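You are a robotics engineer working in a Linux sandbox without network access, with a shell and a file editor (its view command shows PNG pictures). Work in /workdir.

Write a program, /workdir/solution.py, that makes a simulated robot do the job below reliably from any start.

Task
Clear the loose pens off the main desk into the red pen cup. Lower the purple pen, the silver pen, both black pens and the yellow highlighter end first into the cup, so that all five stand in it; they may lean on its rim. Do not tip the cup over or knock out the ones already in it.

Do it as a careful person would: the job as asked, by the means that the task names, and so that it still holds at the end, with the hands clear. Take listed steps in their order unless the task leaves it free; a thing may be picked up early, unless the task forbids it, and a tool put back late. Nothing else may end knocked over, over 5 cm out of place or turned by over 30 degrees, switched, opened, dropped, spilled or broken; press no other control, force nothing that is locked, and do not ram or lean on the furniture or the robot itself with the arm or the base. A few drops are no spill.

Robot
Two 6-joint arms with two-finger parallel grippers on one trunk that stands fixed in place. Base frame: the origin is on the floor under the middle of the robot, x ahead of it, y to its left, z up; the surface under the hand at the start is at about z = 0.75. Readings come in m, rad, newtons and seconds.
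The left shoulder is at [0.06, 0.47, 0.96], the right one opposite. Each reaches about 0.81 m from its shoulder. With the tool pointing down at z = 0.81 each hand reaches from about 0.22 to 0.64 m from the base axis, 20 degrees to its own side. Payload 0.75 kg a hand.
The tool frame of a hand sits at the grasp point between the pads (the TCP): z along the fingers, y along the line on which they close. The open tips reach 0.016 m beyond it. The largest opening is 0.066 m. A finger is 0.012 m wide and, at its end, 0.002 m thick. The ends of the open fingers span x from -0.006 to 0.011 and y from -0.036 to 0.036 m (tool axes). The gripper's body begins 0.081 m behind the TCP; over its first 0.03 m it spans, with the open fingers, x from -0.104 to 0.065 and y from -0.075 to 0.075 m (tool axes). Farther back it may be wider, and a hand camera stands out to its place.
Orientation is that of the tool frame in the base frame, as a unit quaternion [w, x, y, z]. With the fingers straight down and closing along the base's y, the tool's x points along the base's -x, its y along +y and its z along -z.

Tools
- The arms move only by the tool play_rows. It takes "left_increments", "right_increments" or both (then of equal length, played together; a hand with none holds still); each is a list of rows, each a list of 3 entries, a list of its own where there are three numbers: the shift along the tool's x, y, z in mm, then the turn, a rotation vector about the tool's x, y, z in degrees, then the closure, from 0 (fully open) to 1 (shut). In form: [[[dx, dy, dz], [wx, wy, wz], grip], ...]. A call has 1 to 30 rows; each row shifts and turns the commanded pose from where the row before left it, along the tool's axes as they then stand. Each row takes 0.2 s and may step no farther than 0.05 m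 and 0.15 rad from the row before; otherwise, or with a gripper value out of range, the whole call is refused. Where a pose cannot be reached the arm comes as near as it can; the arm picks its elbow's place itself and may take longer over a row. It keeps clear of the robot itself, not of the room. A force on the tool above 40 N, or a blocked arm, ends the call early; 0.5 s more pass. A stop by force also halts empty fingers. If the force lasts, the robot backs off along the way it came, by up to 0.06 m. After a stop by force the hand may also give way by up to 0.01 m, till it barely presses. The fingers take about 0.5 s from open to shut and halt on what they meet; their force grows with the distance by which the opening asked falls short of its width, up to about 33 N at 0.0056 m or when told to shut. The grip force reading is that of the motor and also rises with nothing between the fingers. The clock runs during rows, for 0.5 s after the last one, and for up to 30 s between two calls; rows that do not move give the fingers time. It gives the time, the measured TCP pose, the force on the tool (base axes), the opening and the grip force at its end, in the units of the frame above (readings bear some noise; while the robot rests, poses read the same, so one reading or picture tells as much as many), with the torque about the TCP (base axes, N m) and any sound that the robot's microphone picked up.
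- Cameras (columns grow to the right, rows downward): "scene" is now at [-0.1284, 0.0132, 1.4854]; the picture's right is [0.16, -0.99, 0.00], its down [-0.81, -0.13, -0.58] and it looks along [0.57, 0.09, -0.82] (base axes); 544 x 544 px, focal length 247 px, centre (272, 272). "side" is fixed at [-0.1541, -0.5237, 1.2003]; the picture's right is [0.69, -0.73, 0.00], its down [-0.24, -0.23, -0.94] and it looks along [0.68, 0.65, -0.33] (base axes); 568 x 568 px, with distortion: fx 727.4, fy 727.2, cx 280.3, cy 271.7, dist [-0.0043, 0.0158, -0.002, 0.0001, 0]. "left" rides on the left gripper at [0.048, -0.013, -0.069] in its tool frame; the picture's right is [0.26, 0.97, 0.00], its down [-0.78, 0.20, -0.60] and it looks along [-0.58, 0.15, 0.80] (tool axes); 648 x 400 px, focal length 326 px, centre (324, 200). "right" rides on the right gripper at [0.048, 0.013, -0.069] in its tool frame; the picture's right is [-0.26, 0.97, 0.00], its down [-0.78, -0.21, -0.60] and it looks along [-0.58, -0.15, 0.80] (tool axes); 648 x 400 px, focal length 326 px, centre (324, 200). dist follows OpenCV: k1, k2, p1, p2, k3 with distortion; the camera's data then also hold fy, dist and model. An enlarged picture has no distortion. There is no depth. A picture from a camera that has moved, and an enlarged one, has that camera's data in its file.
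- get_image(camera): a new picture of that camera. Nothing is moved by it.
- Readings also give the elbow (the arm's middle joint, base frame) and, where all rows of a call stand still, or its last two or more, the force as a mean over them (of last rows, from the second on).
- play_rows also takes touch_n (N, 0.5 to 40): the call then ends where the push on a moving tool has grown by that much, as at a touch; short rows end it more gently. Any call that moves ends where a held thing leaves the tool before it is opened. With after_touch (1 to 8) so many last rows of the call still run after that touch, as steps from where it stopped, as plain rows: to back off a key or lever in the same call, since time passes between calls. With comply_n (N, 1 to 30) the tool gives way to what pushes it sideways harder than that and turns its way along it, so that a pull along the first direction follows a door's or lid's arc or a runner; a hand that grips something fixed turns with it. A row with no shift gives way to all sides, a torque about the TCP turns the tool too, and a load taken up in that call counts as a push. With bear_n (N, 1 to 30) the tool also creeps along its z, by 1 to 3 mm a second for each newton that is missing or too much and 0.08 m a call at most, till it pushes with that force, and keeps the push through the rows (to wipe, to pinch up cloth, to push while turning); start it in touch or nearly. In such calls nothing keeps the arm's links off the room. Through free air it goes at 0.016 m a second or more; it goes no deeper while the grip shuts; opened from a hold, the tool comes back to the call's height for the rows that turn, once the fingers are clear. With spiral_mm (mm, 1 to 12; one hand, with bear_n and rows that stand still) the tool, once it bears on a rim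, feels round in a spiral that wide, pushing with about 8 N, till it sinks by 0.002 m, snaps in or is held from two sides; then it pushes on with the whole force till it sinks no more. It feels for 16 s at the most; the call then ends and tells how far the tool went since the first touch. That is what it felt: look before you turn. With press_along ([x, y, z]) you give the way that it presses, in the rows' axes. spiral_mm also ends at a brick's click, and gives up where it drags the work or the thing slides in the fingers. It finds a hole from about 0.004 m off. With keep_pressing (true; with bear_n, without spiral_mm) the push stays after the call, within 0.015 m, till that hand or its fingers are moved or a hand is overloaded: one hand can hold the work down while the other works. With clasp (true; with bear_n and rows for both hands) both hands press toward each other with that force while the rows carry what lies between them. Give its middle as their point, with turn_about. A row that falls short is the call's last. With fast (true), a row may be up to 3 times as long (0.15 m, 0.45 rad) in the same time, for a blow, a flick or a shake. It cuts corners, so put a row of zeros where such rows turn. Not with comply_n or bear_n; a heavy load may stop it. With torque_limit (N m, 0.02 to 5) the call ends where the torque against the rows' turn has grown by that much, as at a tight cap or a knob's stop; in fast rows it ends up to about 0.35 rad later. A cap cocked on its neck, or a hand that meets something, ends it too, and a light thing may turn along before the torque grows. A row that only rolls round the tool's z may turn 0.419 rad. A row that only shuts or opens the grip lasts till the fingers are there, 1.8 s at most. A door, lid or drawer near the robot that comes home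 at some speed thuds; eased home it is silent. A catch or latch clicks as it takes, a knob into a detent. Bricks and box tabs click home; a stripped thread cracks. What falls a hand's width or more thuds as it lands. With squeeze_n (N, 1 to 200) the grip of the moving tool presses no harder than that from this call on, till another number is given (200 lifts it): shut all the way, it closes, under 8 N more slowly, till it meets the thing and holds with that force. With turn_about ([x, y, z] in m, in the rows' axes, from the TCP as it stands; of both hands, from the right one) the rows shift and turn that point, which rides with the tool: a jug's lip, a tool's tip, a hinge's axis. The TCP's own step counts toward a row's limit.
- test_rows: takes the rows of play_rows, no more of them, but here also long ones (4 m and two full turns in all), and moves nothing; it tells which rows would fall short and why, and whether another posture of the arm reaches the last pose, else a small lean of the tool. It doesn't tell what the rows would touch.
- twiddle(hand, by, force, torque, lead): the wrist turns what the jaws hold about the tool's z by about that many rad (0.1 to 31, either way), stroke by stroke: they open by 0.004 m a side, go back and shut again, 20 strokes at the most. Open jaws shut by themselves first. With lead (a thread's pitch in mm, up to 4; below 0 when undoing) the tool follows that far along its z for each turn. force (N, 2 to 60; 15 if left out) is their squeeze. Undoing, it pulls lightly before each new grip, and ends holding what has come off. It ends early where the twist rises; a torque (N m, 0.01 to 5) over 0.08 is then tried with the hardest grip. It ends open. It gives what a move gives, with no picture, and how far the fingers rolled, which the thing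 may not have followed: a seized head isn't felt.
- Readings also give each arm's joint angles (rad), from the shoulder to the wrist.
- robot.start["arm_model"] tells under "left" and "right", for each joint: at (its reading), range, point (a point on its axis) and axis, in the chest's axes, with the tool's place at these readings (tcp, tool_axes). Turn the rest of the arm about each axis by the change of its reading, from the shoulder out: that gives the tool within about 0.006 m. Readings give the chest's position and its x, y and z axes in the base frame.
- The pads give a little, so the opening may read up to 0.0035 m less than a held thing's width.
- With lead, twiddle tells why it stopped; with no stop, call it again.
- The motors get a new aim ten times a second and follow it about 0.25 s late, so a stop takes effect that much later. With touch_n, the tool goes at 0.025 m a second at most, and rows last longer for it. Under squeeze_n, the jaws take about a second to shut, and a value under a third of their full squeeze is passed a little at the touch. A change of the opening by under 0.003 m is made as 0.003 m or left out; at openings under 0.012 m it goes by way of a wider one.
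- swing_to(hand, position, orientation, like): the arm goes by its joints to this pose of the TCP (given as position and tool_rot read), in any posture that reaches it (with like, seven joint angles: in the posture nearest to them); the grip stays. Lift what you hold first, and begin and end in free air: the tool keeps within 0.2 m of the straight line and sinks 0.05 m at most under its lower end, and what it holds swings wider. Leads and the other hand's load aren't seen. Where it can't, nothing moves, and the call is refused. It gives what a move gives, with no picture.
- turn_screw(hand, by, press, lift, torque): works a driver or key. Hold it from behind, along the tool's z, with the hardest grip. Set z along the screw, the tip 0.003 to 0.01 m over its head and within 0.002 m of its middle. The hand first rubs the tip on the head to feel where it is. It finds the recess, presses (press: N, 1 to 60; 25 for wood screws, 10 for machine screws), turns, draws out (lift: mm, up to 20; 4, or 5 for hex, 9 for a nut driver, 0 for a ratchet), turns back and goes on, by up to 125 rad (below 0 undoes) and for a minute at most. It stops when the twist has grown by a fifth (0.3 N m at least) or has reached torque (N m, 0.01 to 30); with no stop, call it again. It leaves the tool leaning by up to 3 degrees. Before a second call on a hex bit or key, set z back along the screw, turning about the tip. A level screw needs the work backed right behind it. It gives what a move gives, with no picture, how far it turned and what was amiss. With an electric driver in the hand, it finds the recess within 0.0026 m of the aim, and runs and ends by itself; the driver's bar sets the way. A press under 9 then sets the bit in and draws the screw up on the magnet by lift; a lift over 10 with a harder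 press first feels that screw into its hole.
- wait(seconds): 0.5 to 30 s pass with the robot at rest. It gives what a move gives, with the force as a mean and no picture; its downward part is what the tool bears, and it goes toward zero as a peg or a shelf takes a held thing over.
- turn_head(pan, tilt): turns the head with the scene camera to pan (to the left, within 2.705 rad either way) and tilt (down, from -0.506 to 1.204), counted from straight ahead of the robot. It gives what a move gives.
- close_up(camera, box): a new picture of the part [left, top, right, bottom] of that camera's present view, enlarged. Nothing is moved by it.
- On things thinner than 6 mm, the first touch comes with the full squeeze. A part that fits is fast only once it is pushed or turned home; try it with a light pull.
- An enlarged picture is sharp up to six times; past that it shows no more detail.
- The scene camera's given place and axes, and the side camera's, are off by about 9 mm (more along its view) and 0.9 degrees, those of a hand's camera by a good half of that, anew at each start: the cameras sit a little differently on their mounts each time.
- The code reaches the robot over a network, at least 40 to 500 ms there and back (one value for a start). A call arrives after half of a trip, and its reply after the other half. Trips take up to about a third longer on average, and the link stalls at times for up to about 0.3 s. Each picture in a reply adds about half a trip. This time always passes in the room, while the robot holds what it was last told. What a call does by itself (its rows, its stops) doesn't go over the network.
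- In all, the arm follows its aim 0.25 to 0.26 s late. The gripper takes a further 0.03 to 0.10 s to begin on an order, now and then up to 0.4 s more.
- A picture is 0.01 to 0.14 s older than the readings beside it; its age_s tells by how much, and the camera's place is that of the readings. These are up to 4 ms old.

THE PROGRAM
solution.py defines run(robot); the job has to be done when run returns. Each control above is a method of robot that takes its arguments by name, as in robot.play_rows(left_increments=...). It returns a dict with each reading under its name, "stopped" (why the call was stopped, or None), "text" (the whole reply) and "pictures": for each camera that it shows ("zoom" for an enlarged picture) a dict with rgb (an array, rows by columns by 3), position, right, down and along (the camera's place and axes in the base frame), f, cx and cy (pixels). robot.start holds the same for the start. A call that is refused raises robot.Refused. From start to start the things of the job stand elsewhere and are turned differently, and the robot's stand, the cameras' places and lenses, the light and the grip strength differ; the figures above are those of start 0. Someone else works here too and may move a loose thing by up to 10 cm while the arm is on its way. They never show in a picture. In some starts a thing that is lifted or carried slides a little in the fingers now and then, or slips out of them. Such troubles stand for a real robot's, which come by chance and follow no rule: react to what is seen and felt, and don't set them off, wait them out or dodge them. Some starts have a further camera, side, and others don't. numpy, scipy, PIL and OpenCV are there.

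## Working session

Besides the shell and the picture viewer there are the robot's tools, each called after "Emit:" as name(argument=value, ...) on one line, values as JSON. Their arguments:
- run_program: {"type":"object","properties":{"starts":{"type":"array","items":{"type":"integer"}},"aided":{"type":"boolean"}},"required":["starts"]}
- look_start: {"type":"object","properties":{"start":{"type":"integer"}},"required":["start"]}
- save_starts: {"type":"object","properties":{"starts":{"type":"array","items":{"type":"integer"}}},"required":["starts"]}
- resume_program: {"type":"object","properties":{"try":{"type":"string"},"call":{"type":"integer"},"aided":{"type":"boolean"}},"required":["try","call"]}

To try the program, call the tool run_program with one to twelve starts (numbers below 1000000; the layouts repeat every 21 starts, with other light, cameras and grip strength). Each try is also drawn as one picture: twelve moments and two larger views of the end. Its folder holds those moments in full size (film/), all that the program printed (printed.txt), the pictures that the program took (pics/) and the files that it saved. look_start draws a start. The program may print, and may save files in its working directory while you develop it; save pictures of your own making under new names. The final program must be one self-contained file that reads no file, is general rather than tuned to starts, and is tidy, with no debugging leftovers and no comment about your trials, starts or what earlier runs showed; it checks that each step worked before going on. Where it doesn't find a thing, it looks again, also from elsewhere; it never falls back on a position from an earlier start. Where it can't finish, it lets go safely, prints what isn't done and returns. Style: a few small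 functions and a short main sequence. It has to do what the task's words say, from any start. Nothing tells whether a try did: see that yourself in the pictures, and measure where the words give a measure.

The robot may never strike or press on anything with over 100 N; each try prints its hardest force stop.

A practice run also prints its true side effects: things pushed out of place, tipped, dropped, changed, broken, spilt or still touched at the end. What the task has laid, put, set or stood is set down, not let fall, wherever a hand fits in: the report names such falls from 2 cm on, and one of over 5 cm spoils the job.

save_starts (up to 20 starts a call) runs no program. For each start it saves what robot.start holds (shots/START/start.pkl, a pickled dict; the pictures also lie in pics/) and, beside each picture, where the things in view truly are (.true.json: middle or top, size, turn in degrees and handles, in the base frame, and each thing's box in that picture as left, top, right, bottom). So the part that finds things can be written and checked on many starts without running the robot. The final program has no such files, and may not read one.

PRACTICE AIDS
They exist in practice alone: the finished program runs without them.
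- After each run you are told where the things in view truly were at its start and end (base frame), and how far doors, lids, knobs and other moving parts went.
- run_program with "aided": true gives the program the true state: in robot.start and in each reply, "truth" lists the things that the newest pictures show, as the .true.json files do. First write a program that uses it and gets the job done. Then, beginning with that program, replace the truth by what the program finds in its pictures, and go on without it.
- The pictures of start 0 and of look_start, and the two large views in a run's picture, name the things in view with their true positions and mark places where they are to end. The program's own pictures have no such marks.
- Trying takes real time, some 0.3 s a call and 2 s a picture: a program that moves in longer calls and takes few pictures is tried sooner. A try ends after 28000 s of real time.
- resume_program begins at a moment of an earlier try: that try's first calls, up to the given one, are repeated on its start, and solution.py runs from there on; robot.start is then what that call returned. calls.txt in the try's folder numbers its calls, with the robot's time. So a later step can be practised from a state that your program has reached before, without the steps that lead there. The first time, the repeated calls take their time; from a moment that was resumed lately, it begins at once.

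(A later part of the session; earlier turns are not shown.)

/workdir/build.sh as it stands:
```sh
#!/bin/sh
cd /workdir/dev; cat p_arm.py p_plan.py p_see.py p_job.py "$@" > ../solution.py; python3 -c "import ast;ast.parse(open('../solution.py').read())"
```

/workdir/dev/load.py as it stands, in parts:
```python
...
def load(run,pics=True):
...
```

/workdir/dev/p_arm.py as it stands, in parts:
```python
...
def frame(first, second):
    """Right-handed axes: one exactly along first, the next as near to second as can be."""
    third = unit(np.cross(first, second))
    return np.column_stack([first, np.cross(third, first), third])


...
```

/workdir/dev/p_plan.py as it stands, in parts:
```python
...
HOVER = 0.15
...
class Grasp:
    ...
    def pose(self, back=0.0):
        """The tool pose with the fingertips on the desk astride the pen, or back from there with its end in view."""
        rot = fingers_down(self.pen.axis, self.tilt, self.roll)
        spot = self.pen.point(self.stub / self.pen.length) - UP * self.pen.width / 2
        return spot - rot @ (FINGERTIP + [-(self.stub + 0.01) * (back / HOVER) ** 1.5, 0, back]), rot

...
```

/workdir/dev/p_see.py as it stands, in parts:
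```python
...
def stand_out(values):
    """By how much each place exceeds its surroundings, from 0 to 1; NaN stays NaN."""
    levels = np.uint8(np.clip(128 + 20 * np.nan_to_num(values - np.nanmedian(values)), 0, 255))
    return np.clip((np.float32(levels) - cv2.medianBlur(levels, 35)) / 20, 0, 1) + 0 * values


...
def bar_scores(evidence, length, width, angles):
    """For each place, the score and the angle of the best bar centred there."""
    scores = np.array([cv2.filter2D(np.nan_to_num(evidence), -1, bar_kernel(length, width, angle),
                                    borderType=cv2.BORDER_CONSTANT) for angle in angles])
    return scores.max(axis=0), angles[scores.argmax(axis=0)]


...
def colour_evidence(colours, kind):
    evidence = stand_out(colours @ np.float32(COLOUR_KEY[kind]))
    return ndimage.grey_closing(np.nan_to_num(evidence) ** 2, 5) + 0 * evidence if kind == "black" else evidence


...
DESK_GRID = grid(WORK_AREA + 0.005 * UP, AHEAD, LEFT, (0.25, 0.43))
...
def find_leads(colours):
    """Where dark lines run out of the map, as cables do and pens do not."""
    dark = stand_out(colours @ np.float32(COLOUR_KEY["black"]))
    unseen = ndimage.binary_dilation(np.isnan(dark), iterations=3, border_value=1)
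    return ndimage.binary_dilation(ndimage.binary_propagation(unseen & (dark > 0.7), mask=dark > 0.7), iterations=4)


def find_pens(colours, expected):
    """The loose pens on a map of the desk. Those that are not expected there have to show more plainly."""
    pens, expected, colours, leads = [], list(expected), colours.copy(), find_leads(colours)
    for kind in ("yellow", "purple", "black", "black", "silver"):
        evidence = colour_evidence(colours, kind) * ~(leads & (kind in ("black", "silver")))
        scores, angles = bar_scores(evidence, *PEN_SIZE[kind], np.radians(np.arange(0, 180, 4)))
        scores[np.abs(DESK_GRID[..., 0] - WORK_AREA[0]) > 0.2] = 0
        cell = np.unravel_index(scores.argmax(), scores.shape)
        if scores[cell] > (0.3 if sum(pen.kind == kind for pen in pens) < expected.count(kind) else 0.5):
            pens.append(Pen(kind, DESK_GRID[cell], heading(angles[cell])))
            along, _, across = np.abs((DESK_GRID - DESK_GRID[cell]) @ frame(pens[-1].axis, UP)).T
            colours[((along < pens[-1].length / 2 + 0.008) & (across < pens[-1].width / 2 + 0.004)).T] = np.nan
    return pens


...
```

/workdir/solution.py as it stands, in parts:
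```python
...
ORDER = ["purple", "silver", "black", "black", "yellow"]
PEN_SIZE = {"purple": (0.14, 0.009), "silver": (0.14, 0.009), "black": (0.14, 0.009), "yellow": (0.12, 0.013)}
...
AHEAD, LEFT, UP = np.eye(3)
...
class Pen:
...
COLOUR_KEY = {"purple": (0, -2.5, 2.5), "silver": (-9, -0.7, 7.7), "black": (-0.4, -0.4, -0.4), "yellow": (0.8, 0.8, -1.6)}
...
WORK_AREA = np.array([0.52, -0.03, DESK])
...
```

```bash
cd /workdir/dev && python3 - <<'E'
s=open('p_plan.py').read()
s=s.replace("(back / HOVER) ** 1.5","(max(back, 0) / HOVER) ** 1.5")
open('p_plan.py','w').write(s)
E
cat t_ev.py | head -20; ls /tmp/*.pkl; time python3 t_plan.py
```

```text
from t_hand import *
exec(open('/workdir/dev/p_job.py').read())
import pickle
def events(run): return pickle.load(open(run+'/events.pkl','rb'))
def P(d): return Pen(d['kind'],d['centre'],d['axis'])
/tmp/lying.pkl
/tmp/maps.pkl
/tmp/silver.pkl
/tmp/surv.pkl
0 5 e9 l s25 t30 r0 75/62 c4+0 | l s25 t30 r0 95/92 c4+0 | r s25 t20 r0 99/99 c5+0 | r s25 t20 r0 99/99 c5+0 | l s19 t30 r0 67/99 c4+0 7s
1 5 e7 l s25 t30 r0 99/87 c4+0 | l s25 t30 r0 50/81 c4+0 | r s25 t30 r0 99/99 c4+0 | r s25 t38 r0 99/99 c4+0 | r s19 t20 r0 86/99 c4+1 7s
2 5 e6 l s25 t30 r0 61/20 c4+0 | l s25 t30 r0 83/90 c4+0 | r s25 t30 r0 99/99 c4+0 | r s25 t30 r0 99/99 c4+0 | r s19 t30 r0 74/99 c4+0 7s
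3 5 e6 l s25 t20 r7 72/15 c6+0 | l s25 t38 r0 18/94 c5+0 | r s25 t30 r0 43/99 c4+0 | r s25 t30 r-7 99/99 c5+0 | r s19 t30 r13 23/99 c7+0 7s
4 5 e6 l s25 t20 r0 95/20 c5+0 | l s25 t30 r0 26/99 c4+0 | r s25 t30 r0 84/99 c4+0 | r s25 t10 r0 99/99 c6+1 | r s19 t30 r-7 79/99 c4+0 7s
5 5 e5 l s25 t30 r0 99/37 c4+0 | l s25 t30 r0 99/89 c4+0 | r s25 t30 r-7 99/99 c5+0 | r s25 t30 r0 99/99 c4+0 | r s19 t30 r0 99/99 c3+0 8s
6 5 e8 l s25 t20 r7 90/15 c6+0 | l s25 t30 r0 86/99 c4+1 | r s25 t30 r0 99/99 c4+0 | r s25 t20 r0 99/99 c5+0 | r s19 t30 r0 94/99 c4+0 7s
7 5 e6 l s25 t30 r0 98/42 c4+0 | l s25 t38 r0 23/47 c5+0 | r s25 t30 r0 99/99 c4+0 | r s25 t30 r0 99/99 c4+0 | r s19 t20 r0 60/99 c6+1 7s
8 5 e11 l s25 t30 r-7 23/23 c5+0 | l s25 t30 r0 74/16 c4+0 | r s25 t30 r0 99/99 c4+0 | r s25 t30 r0 91/99 c4+0 | r s19 t30 r0 55/99 c4+0 7s
9 5 e8 l s25 t20 r0 55/35 c5+0 | l s25 t30 r0 74/99 c4+0 | r s25 t30 r0 99/99 c4+0 | r s25 t30 r0 99/99 c4+0 | r s19 t20 r0 68/99 c4+1 7s
10 5 e5 l s35 t20 r7 79/16 c7+1 | l s25 t30 r0 33/61 c4+0 | r s25 t38 r-7 99/99 c5+0 | r s25 t30 r0 99/99 c5+0 | r s19 t30 r0 90/99 c4+0 8s
11 5 e4 l s25 t30 r7 99/28 c5+0 | l s25 t30 r0 71/92 c4+0 | r s25 t38 r0 99/99 c5+0 | r s25 t38 r0 99/99 c5+0 | r s19 t10 r-7 55/99 c6+2 7s
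12 5 e13 l s25 t30 r0 99/50 c4+1 | l s25 t30 r0 34/98 c4+1 | r s25 t20 r0 99/99 c5+0 | r s25 t20 r0 99/99 c5+0 | r s19 t30 r0 63/99 c4+2 7s
13 5 e334 l s25 t20 r0 98/32 c5+0 | r s25 t38 r0 99/99 c4+0 | l s25 t30 r0 70/87 c4+0 | r s25 t30 r-7 99/99 c6+0 | r s19 t30 r0 52/99 c4+0 8s
14 5 e283 l s25 t30 r0 99/89 c6+0 | l s25 t30 r0 99/88 c7+0 | l s25 t30 r0 99/99 c4+0 | r s25 t30 r0 99/99 c4+1 | r s19 t30 r0 99/99 c3+0 7s
15 5 e7 l s25 t10 r7 76/25 c7+1 | l s25 t30 r0 39/93 c4+0 | r s25 t30 r0 99/99 c4+0 | r s25 t30 r0 76/99 c4+0 | r s19 t30 r0 57/99 c4+0 7s
16 5 e9 l s25 t30 r0 25/59 c4+0 | l s25 t38 r-13 7/55 c19+0 | r s25 t30 r0 99/99 c4+0 | r s25 t20 r0 99/99 c5+0 | r s19 t30 r0 26/99 c4+0 7s
17 5 e5 l s25 t30 r0 99/47 c4+0 | l s25 t30 r0 93/45 c4+0 | r s25 t30 r0 99/99 c4+0 | r s25 t30 r0 99/99 c4+0 | l s19 t30 r7 31/99 c5+0 7s
18 5 e6 l s45 t20 r0 75/16 c7+1 | l s25 t30 r0 28/94 c5+0 | r s25 t30 r0 99/99 c4+0 | r s25 t20 r0 99/99 c5+0 | r s19 t30 r0 86/99 c4+0 7s
19 5 e6 l s25 t10 r-7 47/41 c7+1 | l s25 t30 r0 38/29 c4+0 | r s25 t30 r0 99/99 c4+1 | r s25 t30 r0 99/99 c4+1 | r s19 t30 r0 87/99 c4+1 7s
20 5 e3 l s25 t30 r0 99/54 c4+0 | l s25 t30 r0 59/89 c4+0 | r s25 t30 r0 99/99 c4+0 | r s25 t30 r0 99/99 c4+0 | r s19 t38 r13 15/99 c12+0 7s
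real	2m31.391s
user	2m24.301s
sys	0m7.157s
```

```bash
cd /workdir/dev && cat > t_p2.py <<'E'
from t_ev import *
M=pickle.load(open('/tmp/maps.pkl','rb'))
print(len(M))
for s,(tag,c,K) in enumerate(M):
    c=np.float32(c); pens=find_pens(c,ORDER); K=[Pen(*k) for k in K]
    err=[min(np.linalg.norm((p.centre-k.centre)[:2]) for k in K if k.kind==p.kind) for p in pens]
    if max(err)>0.02 or len(pens)!=5:
        print(s,tag,[(p.kind,p.centre[:2].round(3).tolist()) for p in pens],[(p.kind,p.centre[:2].round(3).tolist()) for p in K])
        im=np.nan_to_num(np.exp(c)-12).clip(0,255).astype(np.uint8)[::-1,::-1]
        cv2.imwrite(f'/workdir/v/m{s}.png',im[...,::-1])
E
python3 t_p2.py; cat t_s5.py
```

```text
30
13 012_55:5 [('yellow', [0.455, -0.112]), ('purple', [0.448, 0.145]), ('black', [0.355, -0.179]), ('black', [0.433, 0.068]), ('silver', [0.4, -0.259])] [('purple', [0.447, 0.145]), ('silver', [0.442, 0.073]), ('black', [0.357, -0.181]), ('black', [0.401, -0.261]), ('yellow', [0.453, -0.112])]
14 012_56:5 [('yellow', [0.415, -0.124]), ('purple', [0.432, 0.149]), ('black', [0.413, -0.213]), ('black', [0.436, 0.111]), ('silver', [0.446, 0.123])] [('purple', [0.438, 0.15]), ('silver', [0.444, 0.117]), ('black', [0.433, -0.172]), ('black', [0.413, -0.211]), ('yellow', [0.409, -0.122])]
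from t_s3 import *
import os
if not os.path.exists('/tmp/maps.pkl'):
    M=[]
    for s in S[:21]+[S[i] for i in(21,29,37,45,53,69,77,85,92)]:
        cup=locate_cup(develop(s['cup']),WORK_AREA,True); T=s['truth']; tc=[t for t in T if t['name']=='pen cup'][0]['centre']
        K=[Pen(k,np.array(t['centre'])+(cup-tc)*[1,1,0],heading(np.radians(t['yaw']))) for k,t in kinds(T)]
        M.append((s['tag'],np.float16(dmap([develop(p) for p in s['halves']],cup)-4.5),[(p.kind,p.centre,p.axis) for p in K]))
    pickle.dump(M,open('/tmp/maps.pkl','wb'))
M=pickle.load(open('/tmp/maps.pkl','rb'))
def tint(c):
    t=c@np.float32(COLOUR_KEY['silver']); b=c[...,2]-c[...,0]
    tt=cv2.resize(t,None,fx=.1,fy=.1,interpolation=cv2.INTER_AREA).ravel(); bb=cv2.resize(b,None,fx=.1,fy=.1,interpolation=cv2.INTER_AREA).ravel()
    w=np.array([0,np.nanmedian(tt)])
    for lim in(1,0.6,0.4): m=np.abs(tt-np.polyval(w,bb))<lim; w=np.polyfit(bb[m],tt[m],1)
    return t-np.polyval(w,b)
def kern(length,width,angle,gap):
    steps = np.arange(-round(length / 2 / CELL) - 12, round(length / 2 / CELL) + 13) * CELL
    along = np.abs(steps[:, None] * np.cos(angle) + steps * np.sin(angle)); across = np.abs(steps * np.cos(angle) - steps[:, None] * np.sin(angle))
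    bar = np.clip((width / 2 - across) / CELL + 0.5, 0, 1) * (along < length / 2)
    flanks = np.clip((0.003 - np.abs(across - width / 2 - gap)) / CELL + 0.5, 0, 1) * (along < length / 2)
    return np.float32(bar / bar.sum() - flanks / flanks.sum())
def sc(ev,gap): return np.max([cv2.filter2D(np.float32(np.nan_to_num(ev)),-1,kern(.14,.009,a,gap),borderType=0) for a in np.radians(np.arange(0,180,4))],axis=0)
B=lambda x:cv2.GaussianBlur(x,(3,3),0); dark=lambda c,g=1:stand_out(c@np.float32(COLOUR_KEY['black'])*g); cl=lambda e:cv2.morphologyEx(np.nan_to_num(e),cv2.MORPH_CLOSE,np.ones((5,5)))
V={'black':{'plain':(lambda c:dark(c),.005),'close':(lambda c:cl(dark(c)),.005),'close7':(lambda c:cl(dark(c)),.007),'close7hi':(lambda c:cl((dark(c)*1.4-0.4).clip(0)),.007)},
   'silver':{'plain':(lambda c:stand_out(B(c@np.float32(COLOUR_KEY['silver']))),.005),'fit':(lambda c:stand_out(B(tint(c))),.005),
   'fit+abs':(lambda c:np.maximum(stand_out(B(tint(c))),0.7*cl(np.maximum(dark(c,2)-.3,stand_out(5*c.mean(2))))),.005),
   'fit+lum':(lambda c:stand_out(B(tint(c)+1.5*np.abs(c.mean(2)-cv2.medianBlur(np.uint8(np.nan_to_num(c.mean(2))*100+128),35)/100+1.28))),.005)}}
kind=sys.argv[1]
for name,(f,gap) in V[kind].items():
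    tr=[];fp=[]
    for tag,c,K in M:
        c=np.float32(c); L=leads(c); K=[Pen(*k) for k in K]
        def zone(p,a,b): d=(G-p.centre)@frame(p.axis,UP); return (np.abs(d[...,0])<a)&(np.abs(d[...,2])<b)
        ev=f(c); ev[L]=0; e1=ev.copy()
        for p in K:
            if p.kind!=kind and p.kind!='silver': e1[zone(p,0.09,0.016)]=0
        s=sc(e1,gap); tr.append(min(s[zone(p,0.022,0.012)].max() for p in K if p.kind==kind))
        for p in K: s[zone(p,0.11,0.03)]=0
        s[(G[...,0]>0.70)|(G[...,0]<0.32)]=0; fp.append(s.max())
    tr,fp=np.array(tr),np.array(fp); print(name,'true',np.sort(tr)[:5].round(2),'fp',np.sort(fp)[::-1][:4].round(2),'min ratio',(tr/fp).min().round(2),M[(tr/fp).argmin()][0],flush=True)
```

```bash
cd /workdir && python3 - <<'E'
import pickle,numpy as np,cv2
M=pickle.load(open('/tmp/maps.pkl','rb'))
ims=[]
for s in (13,14):
    c=np.float32(M[s][1])+4.5
    im=np.nan_to_num(np.exp(c)-12).clip(0,255).astype(np.uint8)[::-1,::-1]
    ims.append(im[150:500,100:800])
cv2.imwrite('v/a.png',cv2.resize(np.vstack(ims),None,fx=1.5,fy=1.5)[...,::-1])
E
```

```text
(no output)
```

View /workdir/v/a.png

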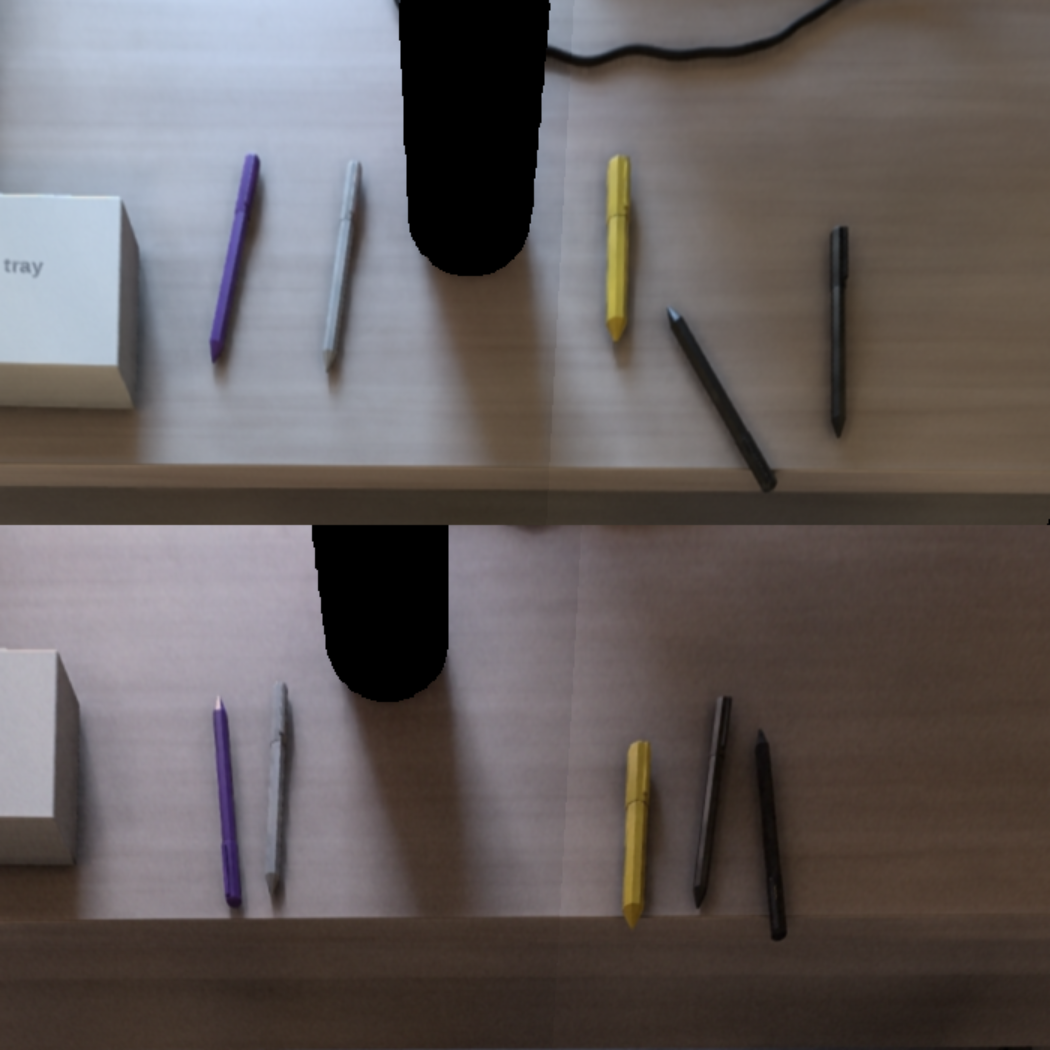

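```bash
cd /workdir/dev && cat > t_p3.py <<'E'
from t_ev import *
M=pickle.load(open('/tmp/maps.pkl','rb'))
ims=[]
for s,(tag,c,K) in enumerate(M):
    c=np.float32(c); K=[Pen(*k) for k in K]
    def zone(p,a,b): d=(DESK_GRID-p.centre)@frame(p.axis,UP); return (np.abs(d[...,0])<a)&(np.abs(d[...,2])<b)
    L=find_leads(c); out=''
    for kind in('black','silver'):
        ev=colour_evidence(c,kind)*~L
        sc,_=bar_scores(ev,*PEN_SIZE[kind],np.radians(np.arange(0,180,4)))
        out+=f' {kind}: '+' '.join(f'{p.kind[0]}{sc[zone(p,0.022,0.012)].max():.2f}' for p in K)
        if s in(13,14) and kind=='black': ims.append(np.uint8(np.nan_to_num(ev)*255)[::-1,::-1][150:500,100:800])
    print(s,out)
cv2.imwrite('/workdir/v/a.png',np.vstack(ims))
E
python3 t_p3.py
```

```text
0  black: p0.24 s0.23 b0.66 b0.79 y0.10 silver: p0.17 s0.79 b0.39 b0.45 y0.43
1  black: p0.30 s0.08 b0.70 b0.87 y0.07 silver: p0.08 s0.69 b0.27 b0.32 y0.56
2  black: p0.46 s0.08 b0.86 b0.58 y0.08 silver: p0.07 s0.78 b0.29 b0.49 y0.37
3  black: p0.43 s0.14 b0.57 b0.73 y0.22 silver: p0.12 s0.34 b0.45 b0.32 y0.71
4  black: p0.21 s0.15 b0.58 b0.68 y0.08 silver: p0.16 s0.72 b0.55 b0.48 y0.68
5  black: p0.34 s0.10 b0.63 b0.52 y0.24 silver: p0.15 s0.56 b0.30 b0.38 y0.47
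6  black: p0.32 s0.03 b0.93 b0.72 y0.07 silver: p0.08 s0.75 b0.55 b0.41 y0.79
7  black: p0.55 s0.19 b0.49 b0.81 y0.19 silver: p0.11 s0.53 b0.44 b0.32 y0.34
8  black: p0.34 s0.14 b0.79 b0.49 y0.06 silver: p0.11 s0.83 b0.49 b0.45 y0.64
9  black: p0.66 s0.05 b0.69 b0.51 y0.15 silver: p0.08 s0.63 b0.38 b0.46 y0.60
10  black: p0.21 s0.12 b0.64 b0.92 y0.07 silver: p0.06 s0.87 b0.62 b0.60 y0.73
11  black: p0.29 s0.15 b0.89 b0.73 y0.10 silver: p0.06 s0.76 b0.50 b0.44 y0.69
12  black: p0.29 s0.06 b0.90 b0.61 y0.10 silver: p0.18 s0.40 b0.40 b0.51 y0.78
13  black: p0.68 s0.59 b0.82 b0.55 y0.24 silver: p0.07 s0.63 b0.58 b0.72 y0.77
14  black: p0.62 s0.54 b0.50 b0.76 y0.22 silver: p0.15 s0.42 b0.30 b0.21 y0.72
15  black: p0.29 s0.20 b0.54 b0.50 y0.07 silver: p0.08 s0.76 b0.28 b0.29 y0.75
16  black: p0.43 s0.08 b0.62 b0.90 y0.12 silver: p0.16 s0.43 b0.72 b0.54 y0.74
17  black: p0.43 s0.46 b0.94 b0.49 y0.20 silver: p0.10 s0.68 b0.30 b0.34 y0.41
18  black: p0.28 s0.15 b0.54 b0.78 y0.21 silver: p0.10 s0.69 b0.35 b0.37 y0.43
19  black: p0.44 s0.22 b0.62 b0.60 y0.19 silver: p0.14 s0.70 b0.49 b0.41 y0.73
20  black: p0.27 s0.12 b0.91 b0.66 y0.06 silver: p0.12 s0.67 b0.30 b0.35 y0.75
21  black: p0.35 s0.06 b0.81 b0.47 y0.07 silver: p0.08 s0.76 b0.34 b0.70 y0.46
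22  black: p0.22 s0.12 b0.62 b0.90 y0.08 silver: p0.19 s0.80 b0.52 b0.52 y0.67
23  black: p0.43 s0.14 b0.41 b0.81 y0.13 silver: p0.10 s0.66 b0.39 b0.39 y0.35
24  black: p0.35 s0.02 b0.77 b0.57 y0.08 silver: p0.09 s0.75 b0.26 b0.33 y0.61
25  black: p0.41 s0.10 b0.59 b0.89 y0.15 silver: p0.09 s0.49 b0.39 b0.43 y0.77
26  black: p0.23 s0.11 b0.59 b0.88 y0.07 silver: p0.18 s0.77 b0.53 b0.51 y0.67
27  black: p0.62 s0.07 b0.94 b0.77 y0.15 silver: p0.08 s0.61 b0.62 b0.42 y0.78
28  black: p0.43 s0.14 b0.41 b0.81 y0.13 silver: p0.09 s0.69 b0.45 b0.45 y0.34
29  black: p0.34 s0.02 b0.77 b0.57 y0.09 silver: p0.08 s0.75 b0.25 b0.29 y0.61
```

View /workdir/v/a.png

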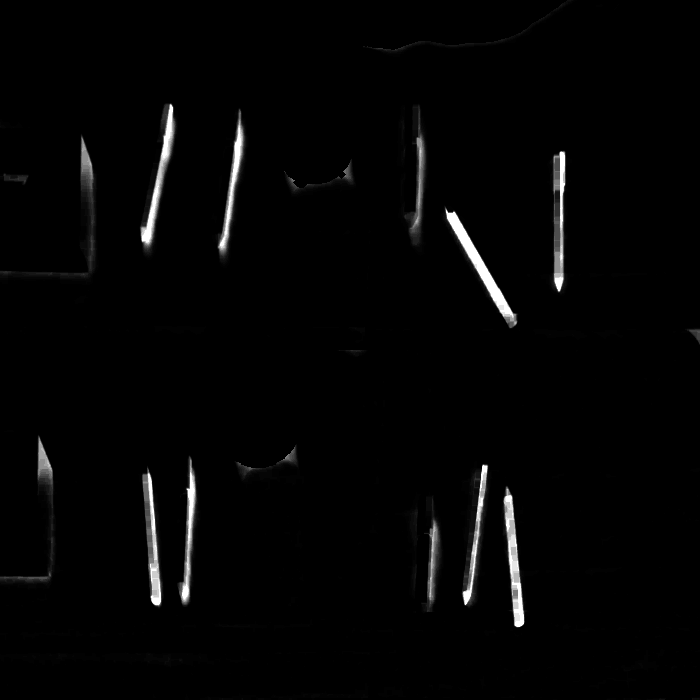

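```bash
cd /workdir/dev && cat > t_p4.py <<'E'
from t_ev import *
M=pickle.load(open('/tmp/maps.pkl','rb'))
res={}
for s,(tag,c,K) in enumerate(M):
    c=np.float32(c); K=[Pen(*k) for k in K]
    def zone(p,a,b): d=(DESK_GRID-p.centre)@frame(p.axis,UP); return (np.abs(d[...,0])<a)&(np.abs(d[...,2])<b)
    L=find_leads(c); e=colour_evidence(c,'silver')*~L; d=stand_out(c@np.float32(COLOUR_KEY['black']))
    for name,w in {'lin':1-d,'sq':1-d*d,'cut':np.clip((0.7-d)/0.3,0,1),'cut2':np.clip((0.6-d)/0.3,0,1),'cut3':np.clip((0.8-d)/0.3,0,1)}.items():
        sc,_=bar_scores(e*w,*PEN_SIZE['silver'],np.radians(np.arange(0,180,4)))
        res.setdefault(name,[]).append((max(sc[zone(p,0.022,0.012)].max() for p in K if p.kind=='silver'),max(sc[zone(p,0.022,0.012)].max() for p in K if p.kind=='black')))
for n,r in res.items():
    r=np.array(r); print(n,'true',np.sort(r[:,0])[:5].round(2),'black',np.sort(r[:,1])[::-1][:5].round(2),'ratio',np.sort(r[:,0]/r[:,1])[:4].round(2))
E
python3 t_p4.py
```

```text
lin true [0.32 0.35 0.38 0.4  0.45] black [0.4  0.32 0.32 0.3  0.29] ratio [1.19 1.82 1.86 2.07]
sq true [0.33 0.39 0.42 0.42 0.48] black [0.44 0.37 0.36 0.34 0.31] ratio [1.16 1.69 1.71 1.75]
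cut true [0.33 0.4  0.42 0.43 0.49] black [0.42 0.35 0.33 0.3  0.3 ] ratio [1.22 1.79 2.   2.08]
cut2 true [0.33 0.39 0.42 0.42 0.48] black [0.41 0.33 0.32 0.32 0.29] ratio [1.3  1.85 2.16 2.23]
cut3 true [0.33 0.4  0.42 0.43 0.49] black [0.44 0.37 0.35 0.34 0.32] ratio [1.16 1.67 1.73 1.78]
```

```bash
cd /workdir/dev && python3 - <<'E'
s=open('p_see.py').read()
s=s.replace('''    evidence = stand_out(colours @ np.float32(COLOUR_KEY[kind]))
    return ndimage.grey_closing(np.nan_to_num(evidence) ** 2, 5) + 0 * evidence if kind == "black" else evidence
''','''    evidence, dark = (stand_out(colours @ np.float32(COLOUR_KEY[key])) for key in (kind, "black"))
    if kind == "black":
        return ndimage.grey_closing(np.nan_to_num(dark) ** 2, 5) + 0 * dark
    return evidence * (1 - dark) if kind == "silver" else evidence
''')
s=s.replace('''("yellow", "purple", "black", "black", "silver")''','''("yellow", "purple", "silver", "black", "black")''')
open('p_see.py','w').write(s)
E
cat > t_p5.py <<'E'
from t_ev import *
M=pickle.load(open('/tmp/maps.pkl','rb')); lo=[]
for s,(tag,c,K) in enumerate(M):
    c=np.float32(c); pens=find_pens(c,ORDER); K=[Pen(*k) for k in K]
    err=[min(np.linalg.norm((p.centre-k.centre)[:2]) for k in K if k.kind==p.kind) for p in pens]
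    if max(err)>0.015 or len(pens)!=5: print(s,tag,len(pens),np.round(err,3))
    L=find_leads(c)
    for p in pens:
        d=np.abs((DESK_GRID-p.centre)@frame(p.axis,UP)); c[(d[...,0]<p.length/2+0.008)&(d[...,2]<p.width/2+0.004)]=np.nan
    r=[]
    for kind in COLOUR_KEY:
        sc,_=bar_scores(colour_evidence(c,kind)*~L,*PEN_SIZE[kind],np.radians(np.arange(0,180,4))); sc[np.abs(DESK_GRID[..., 0] - WORK_AREA[0]) > 0.2] = 0; r.append(sc.max())
    lo.append(r)
print(list(COLOUR_KEY)); print(np.sort(lo,axis=0)[::-1][:4].round(2))
E
python3 t_p5.py
```

```text
['purple', 'silver', 'black', 'yellow']
[[0.11 0.28 0.24 0.16]
 [0.09 0.24 0.22 0.15]
 [0.09 0.24 0.19 0.14]
 [0.08 0.23 0.19 0.14]]
```

```bash
cd /workdir && ./build.sh logger.py
```

```text
(no output)
```

Emit:
run_program(starts=[121,114,108,118], aided=true)

```text
start 121: the program ran to its end; ended at 856 s after 387 calls; force stops 0; side effects: none; picture: runs/013_start121/film.png
truly, at the start (base frame, m): pen middle [0.478, 0.18, 0.755], turned -172.0 degrees; red pen cup top [0.47, 0.064, 0.753], turned -106.0 degrees; pen middle [0.529, 0.134, 0.755], turned -175.0 degrees; pen middle [0.421, -0.137, 0.755], turned -9.0 degrees; pen cup middle [0.47, 0.064, 0.795], turned -106.0 degrees; pen middle [0.482, -0.214, 0.755], turned -169.0 degrees; highlighter middle [0.472, -0.047, 0.757], turned -6.0 degrees; cable tray box middle [0.465, 0.398, 0.771], turned -91.0 degrees
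truly, at the end (base frame, m): pen middle [0.501, 0.051, 0.817], turned 3.0 degrees; red pen cup top [0.489, 0.066, 0.753], turned -106.0 degrees; pen middle [0.495, 0.082, 0.816], turned 19.0 degrees; pen middle [0.491, 0.066, 0.823], turned 178.0 degrees; pen cup middle [0.489, 0.066, 0.795], turned -106.0 degrees; pen middle [0.512, 0.076, 0.823], turned 36.0 degrees; highlighter middle [0.503, 0.063, 0.814], turned -126.0 degrees; cable tray box middle [0.465, 0.398, 0.771], turned -91.0 degrees; monitor arm elbow middle [0.758, -0.485, 1.02], turned to 0.0 degrees (shut -30.0, open 20.0); cat figure middle [0.69, 0.445, 0.797], turned -90.0 degrees; desk bowl middle [0.69, 0.455, 0.785], turned -90.0 degrees
truly, parts that move: monitor arm elbow turns from -30 (shut) to 20 (open) degrees: 0 at the start, 0 to 0 on the way, 0 at the end; desk monitor turns from -25 (shut) to 25 (open) degrees: 0 at the start, 0 to 0 on the way, 0 at the end
black: neither hand reaches it
black: neither hand reaches it
black: neither hand reaches it
black: neither hand reaches it
black: neither hand reaches it
purple: the pen is not where it was
purple: out of reach
purple: the pen is not where it was
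purple: the pen is not where it was
purple: out of reach
Not in the cup: black, purple

start 114: the program ran to its end; ended at 825 s after 468 calls; force stops 2, the hardest at 54 N; side effects: none; picture: runs/013_start114/film.png
truly, at the start (base frame, m): pen middle [0.551, 0.173, 0.755], turned 165.0 degrees; red pen cup top [0.487, 0.025, 0.753], turned -20.0 degrees; pen middle [0.422, 0.1, 0.755], turned -172.0 degrees; pen middle [0.425, -0.154, 0.755], turned 5.0 degrees; pen cup middle [0.487, 0.025, 0.795], turned -20.0 degrees; pen middle [0.482, -0.212, 0.755], turned -18.0 degrees; highlighter middle [0.472, -0.093, 0.757], turned -152.0 degrees; cable tray box middle [0.465, 0.398, 0.771], turned -91.0 degrees
truly, at the end (base frame, m): pen middle [0.509, 0.041, 0.817], turned 6.0 degrees; red pen cup top [0.5, 0.024, 0.753], turned -14.0 degrees; pen middle [0.518, 0.018, 0.819], turned -2.0 degrees; pen middle [0.505, 0.032, 0.818], turned -173.0 degrees; pen cup middle [0.5, 0.024, 0.795], turned -14.0 degrees; pen middle [0.517, 0.03, 0.819], turned 174.0 degrees; highlighter middle [0.501, 0.019, 0.811], turned 9.0 degrees; cable tray box middle [0.465, 0.398, 0.771], turned -91.0 degrees; monitor arm elbow middle [0.758, -0.485, 1.02], turned to 0.0 degrees (shut -30.0, open 20.0); cat figure middle [0.69, 0.445, 0.797], turned -90.0 degrees; desk bowl middle [0.69, 0.455, 0.785], turned -90.0 degrees
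truly, parts that move: monitor arm elbow turns from -30 (shut) to 20 (open) degrees: 0 at the start, 0 to 0 on the way, 0 at the end; desk monitor turns from -25 (shut) to 25 (open) degrees: 0 at the start, 0 to 0 on the way, 0 at the end
silver: stopped in row 1 (left hand): the force on the tool passed its limit at 40 N (the readings are from after the stop); the commanded pose is now the measured one
black: the pen is not where it was
black: stopped in row 7 (right hand): the held thing left the tool; the commanded pose is now the measured one
black: stopped in row 1 (right hand): the force on the tool passed its limit at 54 N (the readings are from after the stop); the commanded pose is now the measured one
purple: neither hand reaches it
purple: neither hand reaches it
purple: neither hand reaches it
purple: neither hand reaches it
purple: neither hand reaches it
black: neither hand reaches it
black: neither hand reaches it
black: neither hand reaches it
black: neither hand reaches it
black: neither hand reaches it
silver: the pen is not where it was
Not in the cup: purple, black, silver

start 108: the program ran to its end; ended at 926 s after 487 calls; force stops 0; side effects: none; picture: runs/013_start108/film.png
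truly, at the start (base frame, m): pen middle [0.487, 0.202, 0.755], turned 164.0 degrees; red pen cup top [0.466, 0.036, 0.753], turned -11.0 degrees; pen middle [0.481, 0.112, 0.755], turned -177.0 degrees; pen middle [0.478, -0.147, 0.755], turned 151.0 degrees; pen cup middle [0.466, 0.036, 0.795], turned -11.0 degrees; pen middle [0.475, -0.233, 0.755], turned -175.0 degrees; highlighter middle [0.48, -0.071, 0.757], turned -11.0 degrees; cable tray box middle [0.465, 0.398, 0.771], turned -91.0 degrees
truly, at the end (base frame, m): pen middle [0.489, 0.043, 0.817], turned -3.0 degrees; red pen cup top [0.477, 0.028, 0.753], turned -6.0 degrees; pen middle [0.49, 0.011, 0.818], turned 6.0 degrees; pen middle [0.488, 0.02, 0.815], turned 5.0 degrees; pen cup middle [0.477, 0.028, 0.795], turned -6.0 degrees; pen middle [0.499, 0.031, 0.822], turned 5.0 degrees; highlighter middle [0.477, 0.031, 0.814], turned 173.0 degrees; cable tray box middle [0.465, 0.398, 0.771], turned -91.0 degrees; monitor arm elbow middle [0.758, -0.485, 1.02], turned to 0.0 degrees (shut -30.0, open 20.0); cat figure middle [0.69, 0.445, 0.797], turned -90.0 degrees; desk bowl middle [0.69, 0.455, 0.785], turned -90.0 degrees
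truly, parts that move: monitor arm elbow turns from -30 (shut) to 20 (open) degrees: 0 at the start, 0 to 0 on the way, 0 at the end; desk monitor turns from -25 (shut) to 25 (open) degrees: 0 at the start, 0 to 0 on the way, 0 at the end
yellow: the fingers did not come down astride the pen
yellow: the fingers did not come down astride the pen
yellow: the fingers did not come down astride the pen
yellow: the fingers did not come down astride the pen
purple: neither hand reaches it
purple: neither hand reaches it
purple: neither hand reaches it
purple: neither hand reaches it
purple: neither hand reaches it
black: neither hand reaches it
black: neither hand reaches it
black: neither hand reaches it
black: neither hand reaches it
black: neither hand reaches it
Not in the cup: purple, black

start 118: the program ran to its end; ended at 698 s after 376 calls; force stops 3, the hardest at 58 N; side effects: none; picture: runs/013_start118/film.png
truly, at the start (base frame, m): pen middle [0.456, 0.136, 0.755], turned -11.0 degrees; red pen cup top [0.489, -0.022, 0.753], turned -42.0 degrees; pen middle [0.451, 0.064, 0.755], turned -8.0 degrees; pen middle [0.366, -0.19, 0.755], turned -150.0 degrees; pen cup middle [0.489, -0.022, 0.795], turned -42.0 degrees; pen middle [0.41, -0.27, 0.755], turned 0.0 degrees; highlighter middle [0.462, -0.121, 0.757], turned -1.0 degrees; cable tray box middle [0.415, 0.348, 0.771], turned -91.0 degrees; monitor arm elbow middle [0.708, -0.535, 1.02], turned to 0.0 degrees (shut -30.0, open 20.0); monitor lead middle [0.665, -0.207, 0.782]; desk monitor middle [0.817, -0.369, 1.023], turned to 0.0 degrees (shut -25.0, open 25.0)
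truly, at the end (base frame, m): pen middle [0.51, -0.009, 0.817], turned 169.0 degrees; red pen cup top [0.497, -0.02, 0.753], turned -41.0 degrees; pen middle [0.521, -0.026, 0.823], turned 174.0 degrees; pen middle [0.496, -0.017, 0.824], turned -79.0 degrees; pen cup middle [0.497, -0.02, 0.795], turned -41.0 degrees; pen middle [0.508, -0.026, 0.819], turned -143.0 degrees; highlighter middle [0.488, -0.029, 0.814], turned 110.0 degrees; cable tray box middle [0.415, 0.348, 0.771], turned -91.0 degrees; cat figure middle [0.64, 0.395, 0.797], turned -90.0 degrees; desk bowl middle [0.64, 0.405, 0.785], turned -90.0 degrees; monitor arm elbow middle [0.708, -0.535, 1.02], turned to 0.0 degrees (shut -30.0, open 20.0); monitor lead middle [0.665, -0.207, 0.782]; desk monitor middle [0.817, -0.369, 1.023], turned to 0.0 degrees (shut -25.0, open 25.0)
truly, parts that move: monitor arm elbow turns from -30 (shut) to 20 (open) degrees: 0 at the start, 0 to 0 on the way, 0 at the end; desk monitor turns from -25 (shut) to 25 (open) degrees: 0 at the start, 0 to 0 on the way, 0 at the end
purple: stopped in row 1 (left hand): the force on the tool passed its limit at 52 N (the readings are from after the stop); the commanded pose is now the measured one
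black: stopped in row 1 (right hand): the force on the tool passed its limit at 58 N (the readings are from after the stop); the commanded pose is now the measured one
black: stopped in row 1 (right hand): the force on the tool passed its limit at 50 N (the readings are from after the stop); the commanded pose is now the measured one
All five pens stand in the cup.
```

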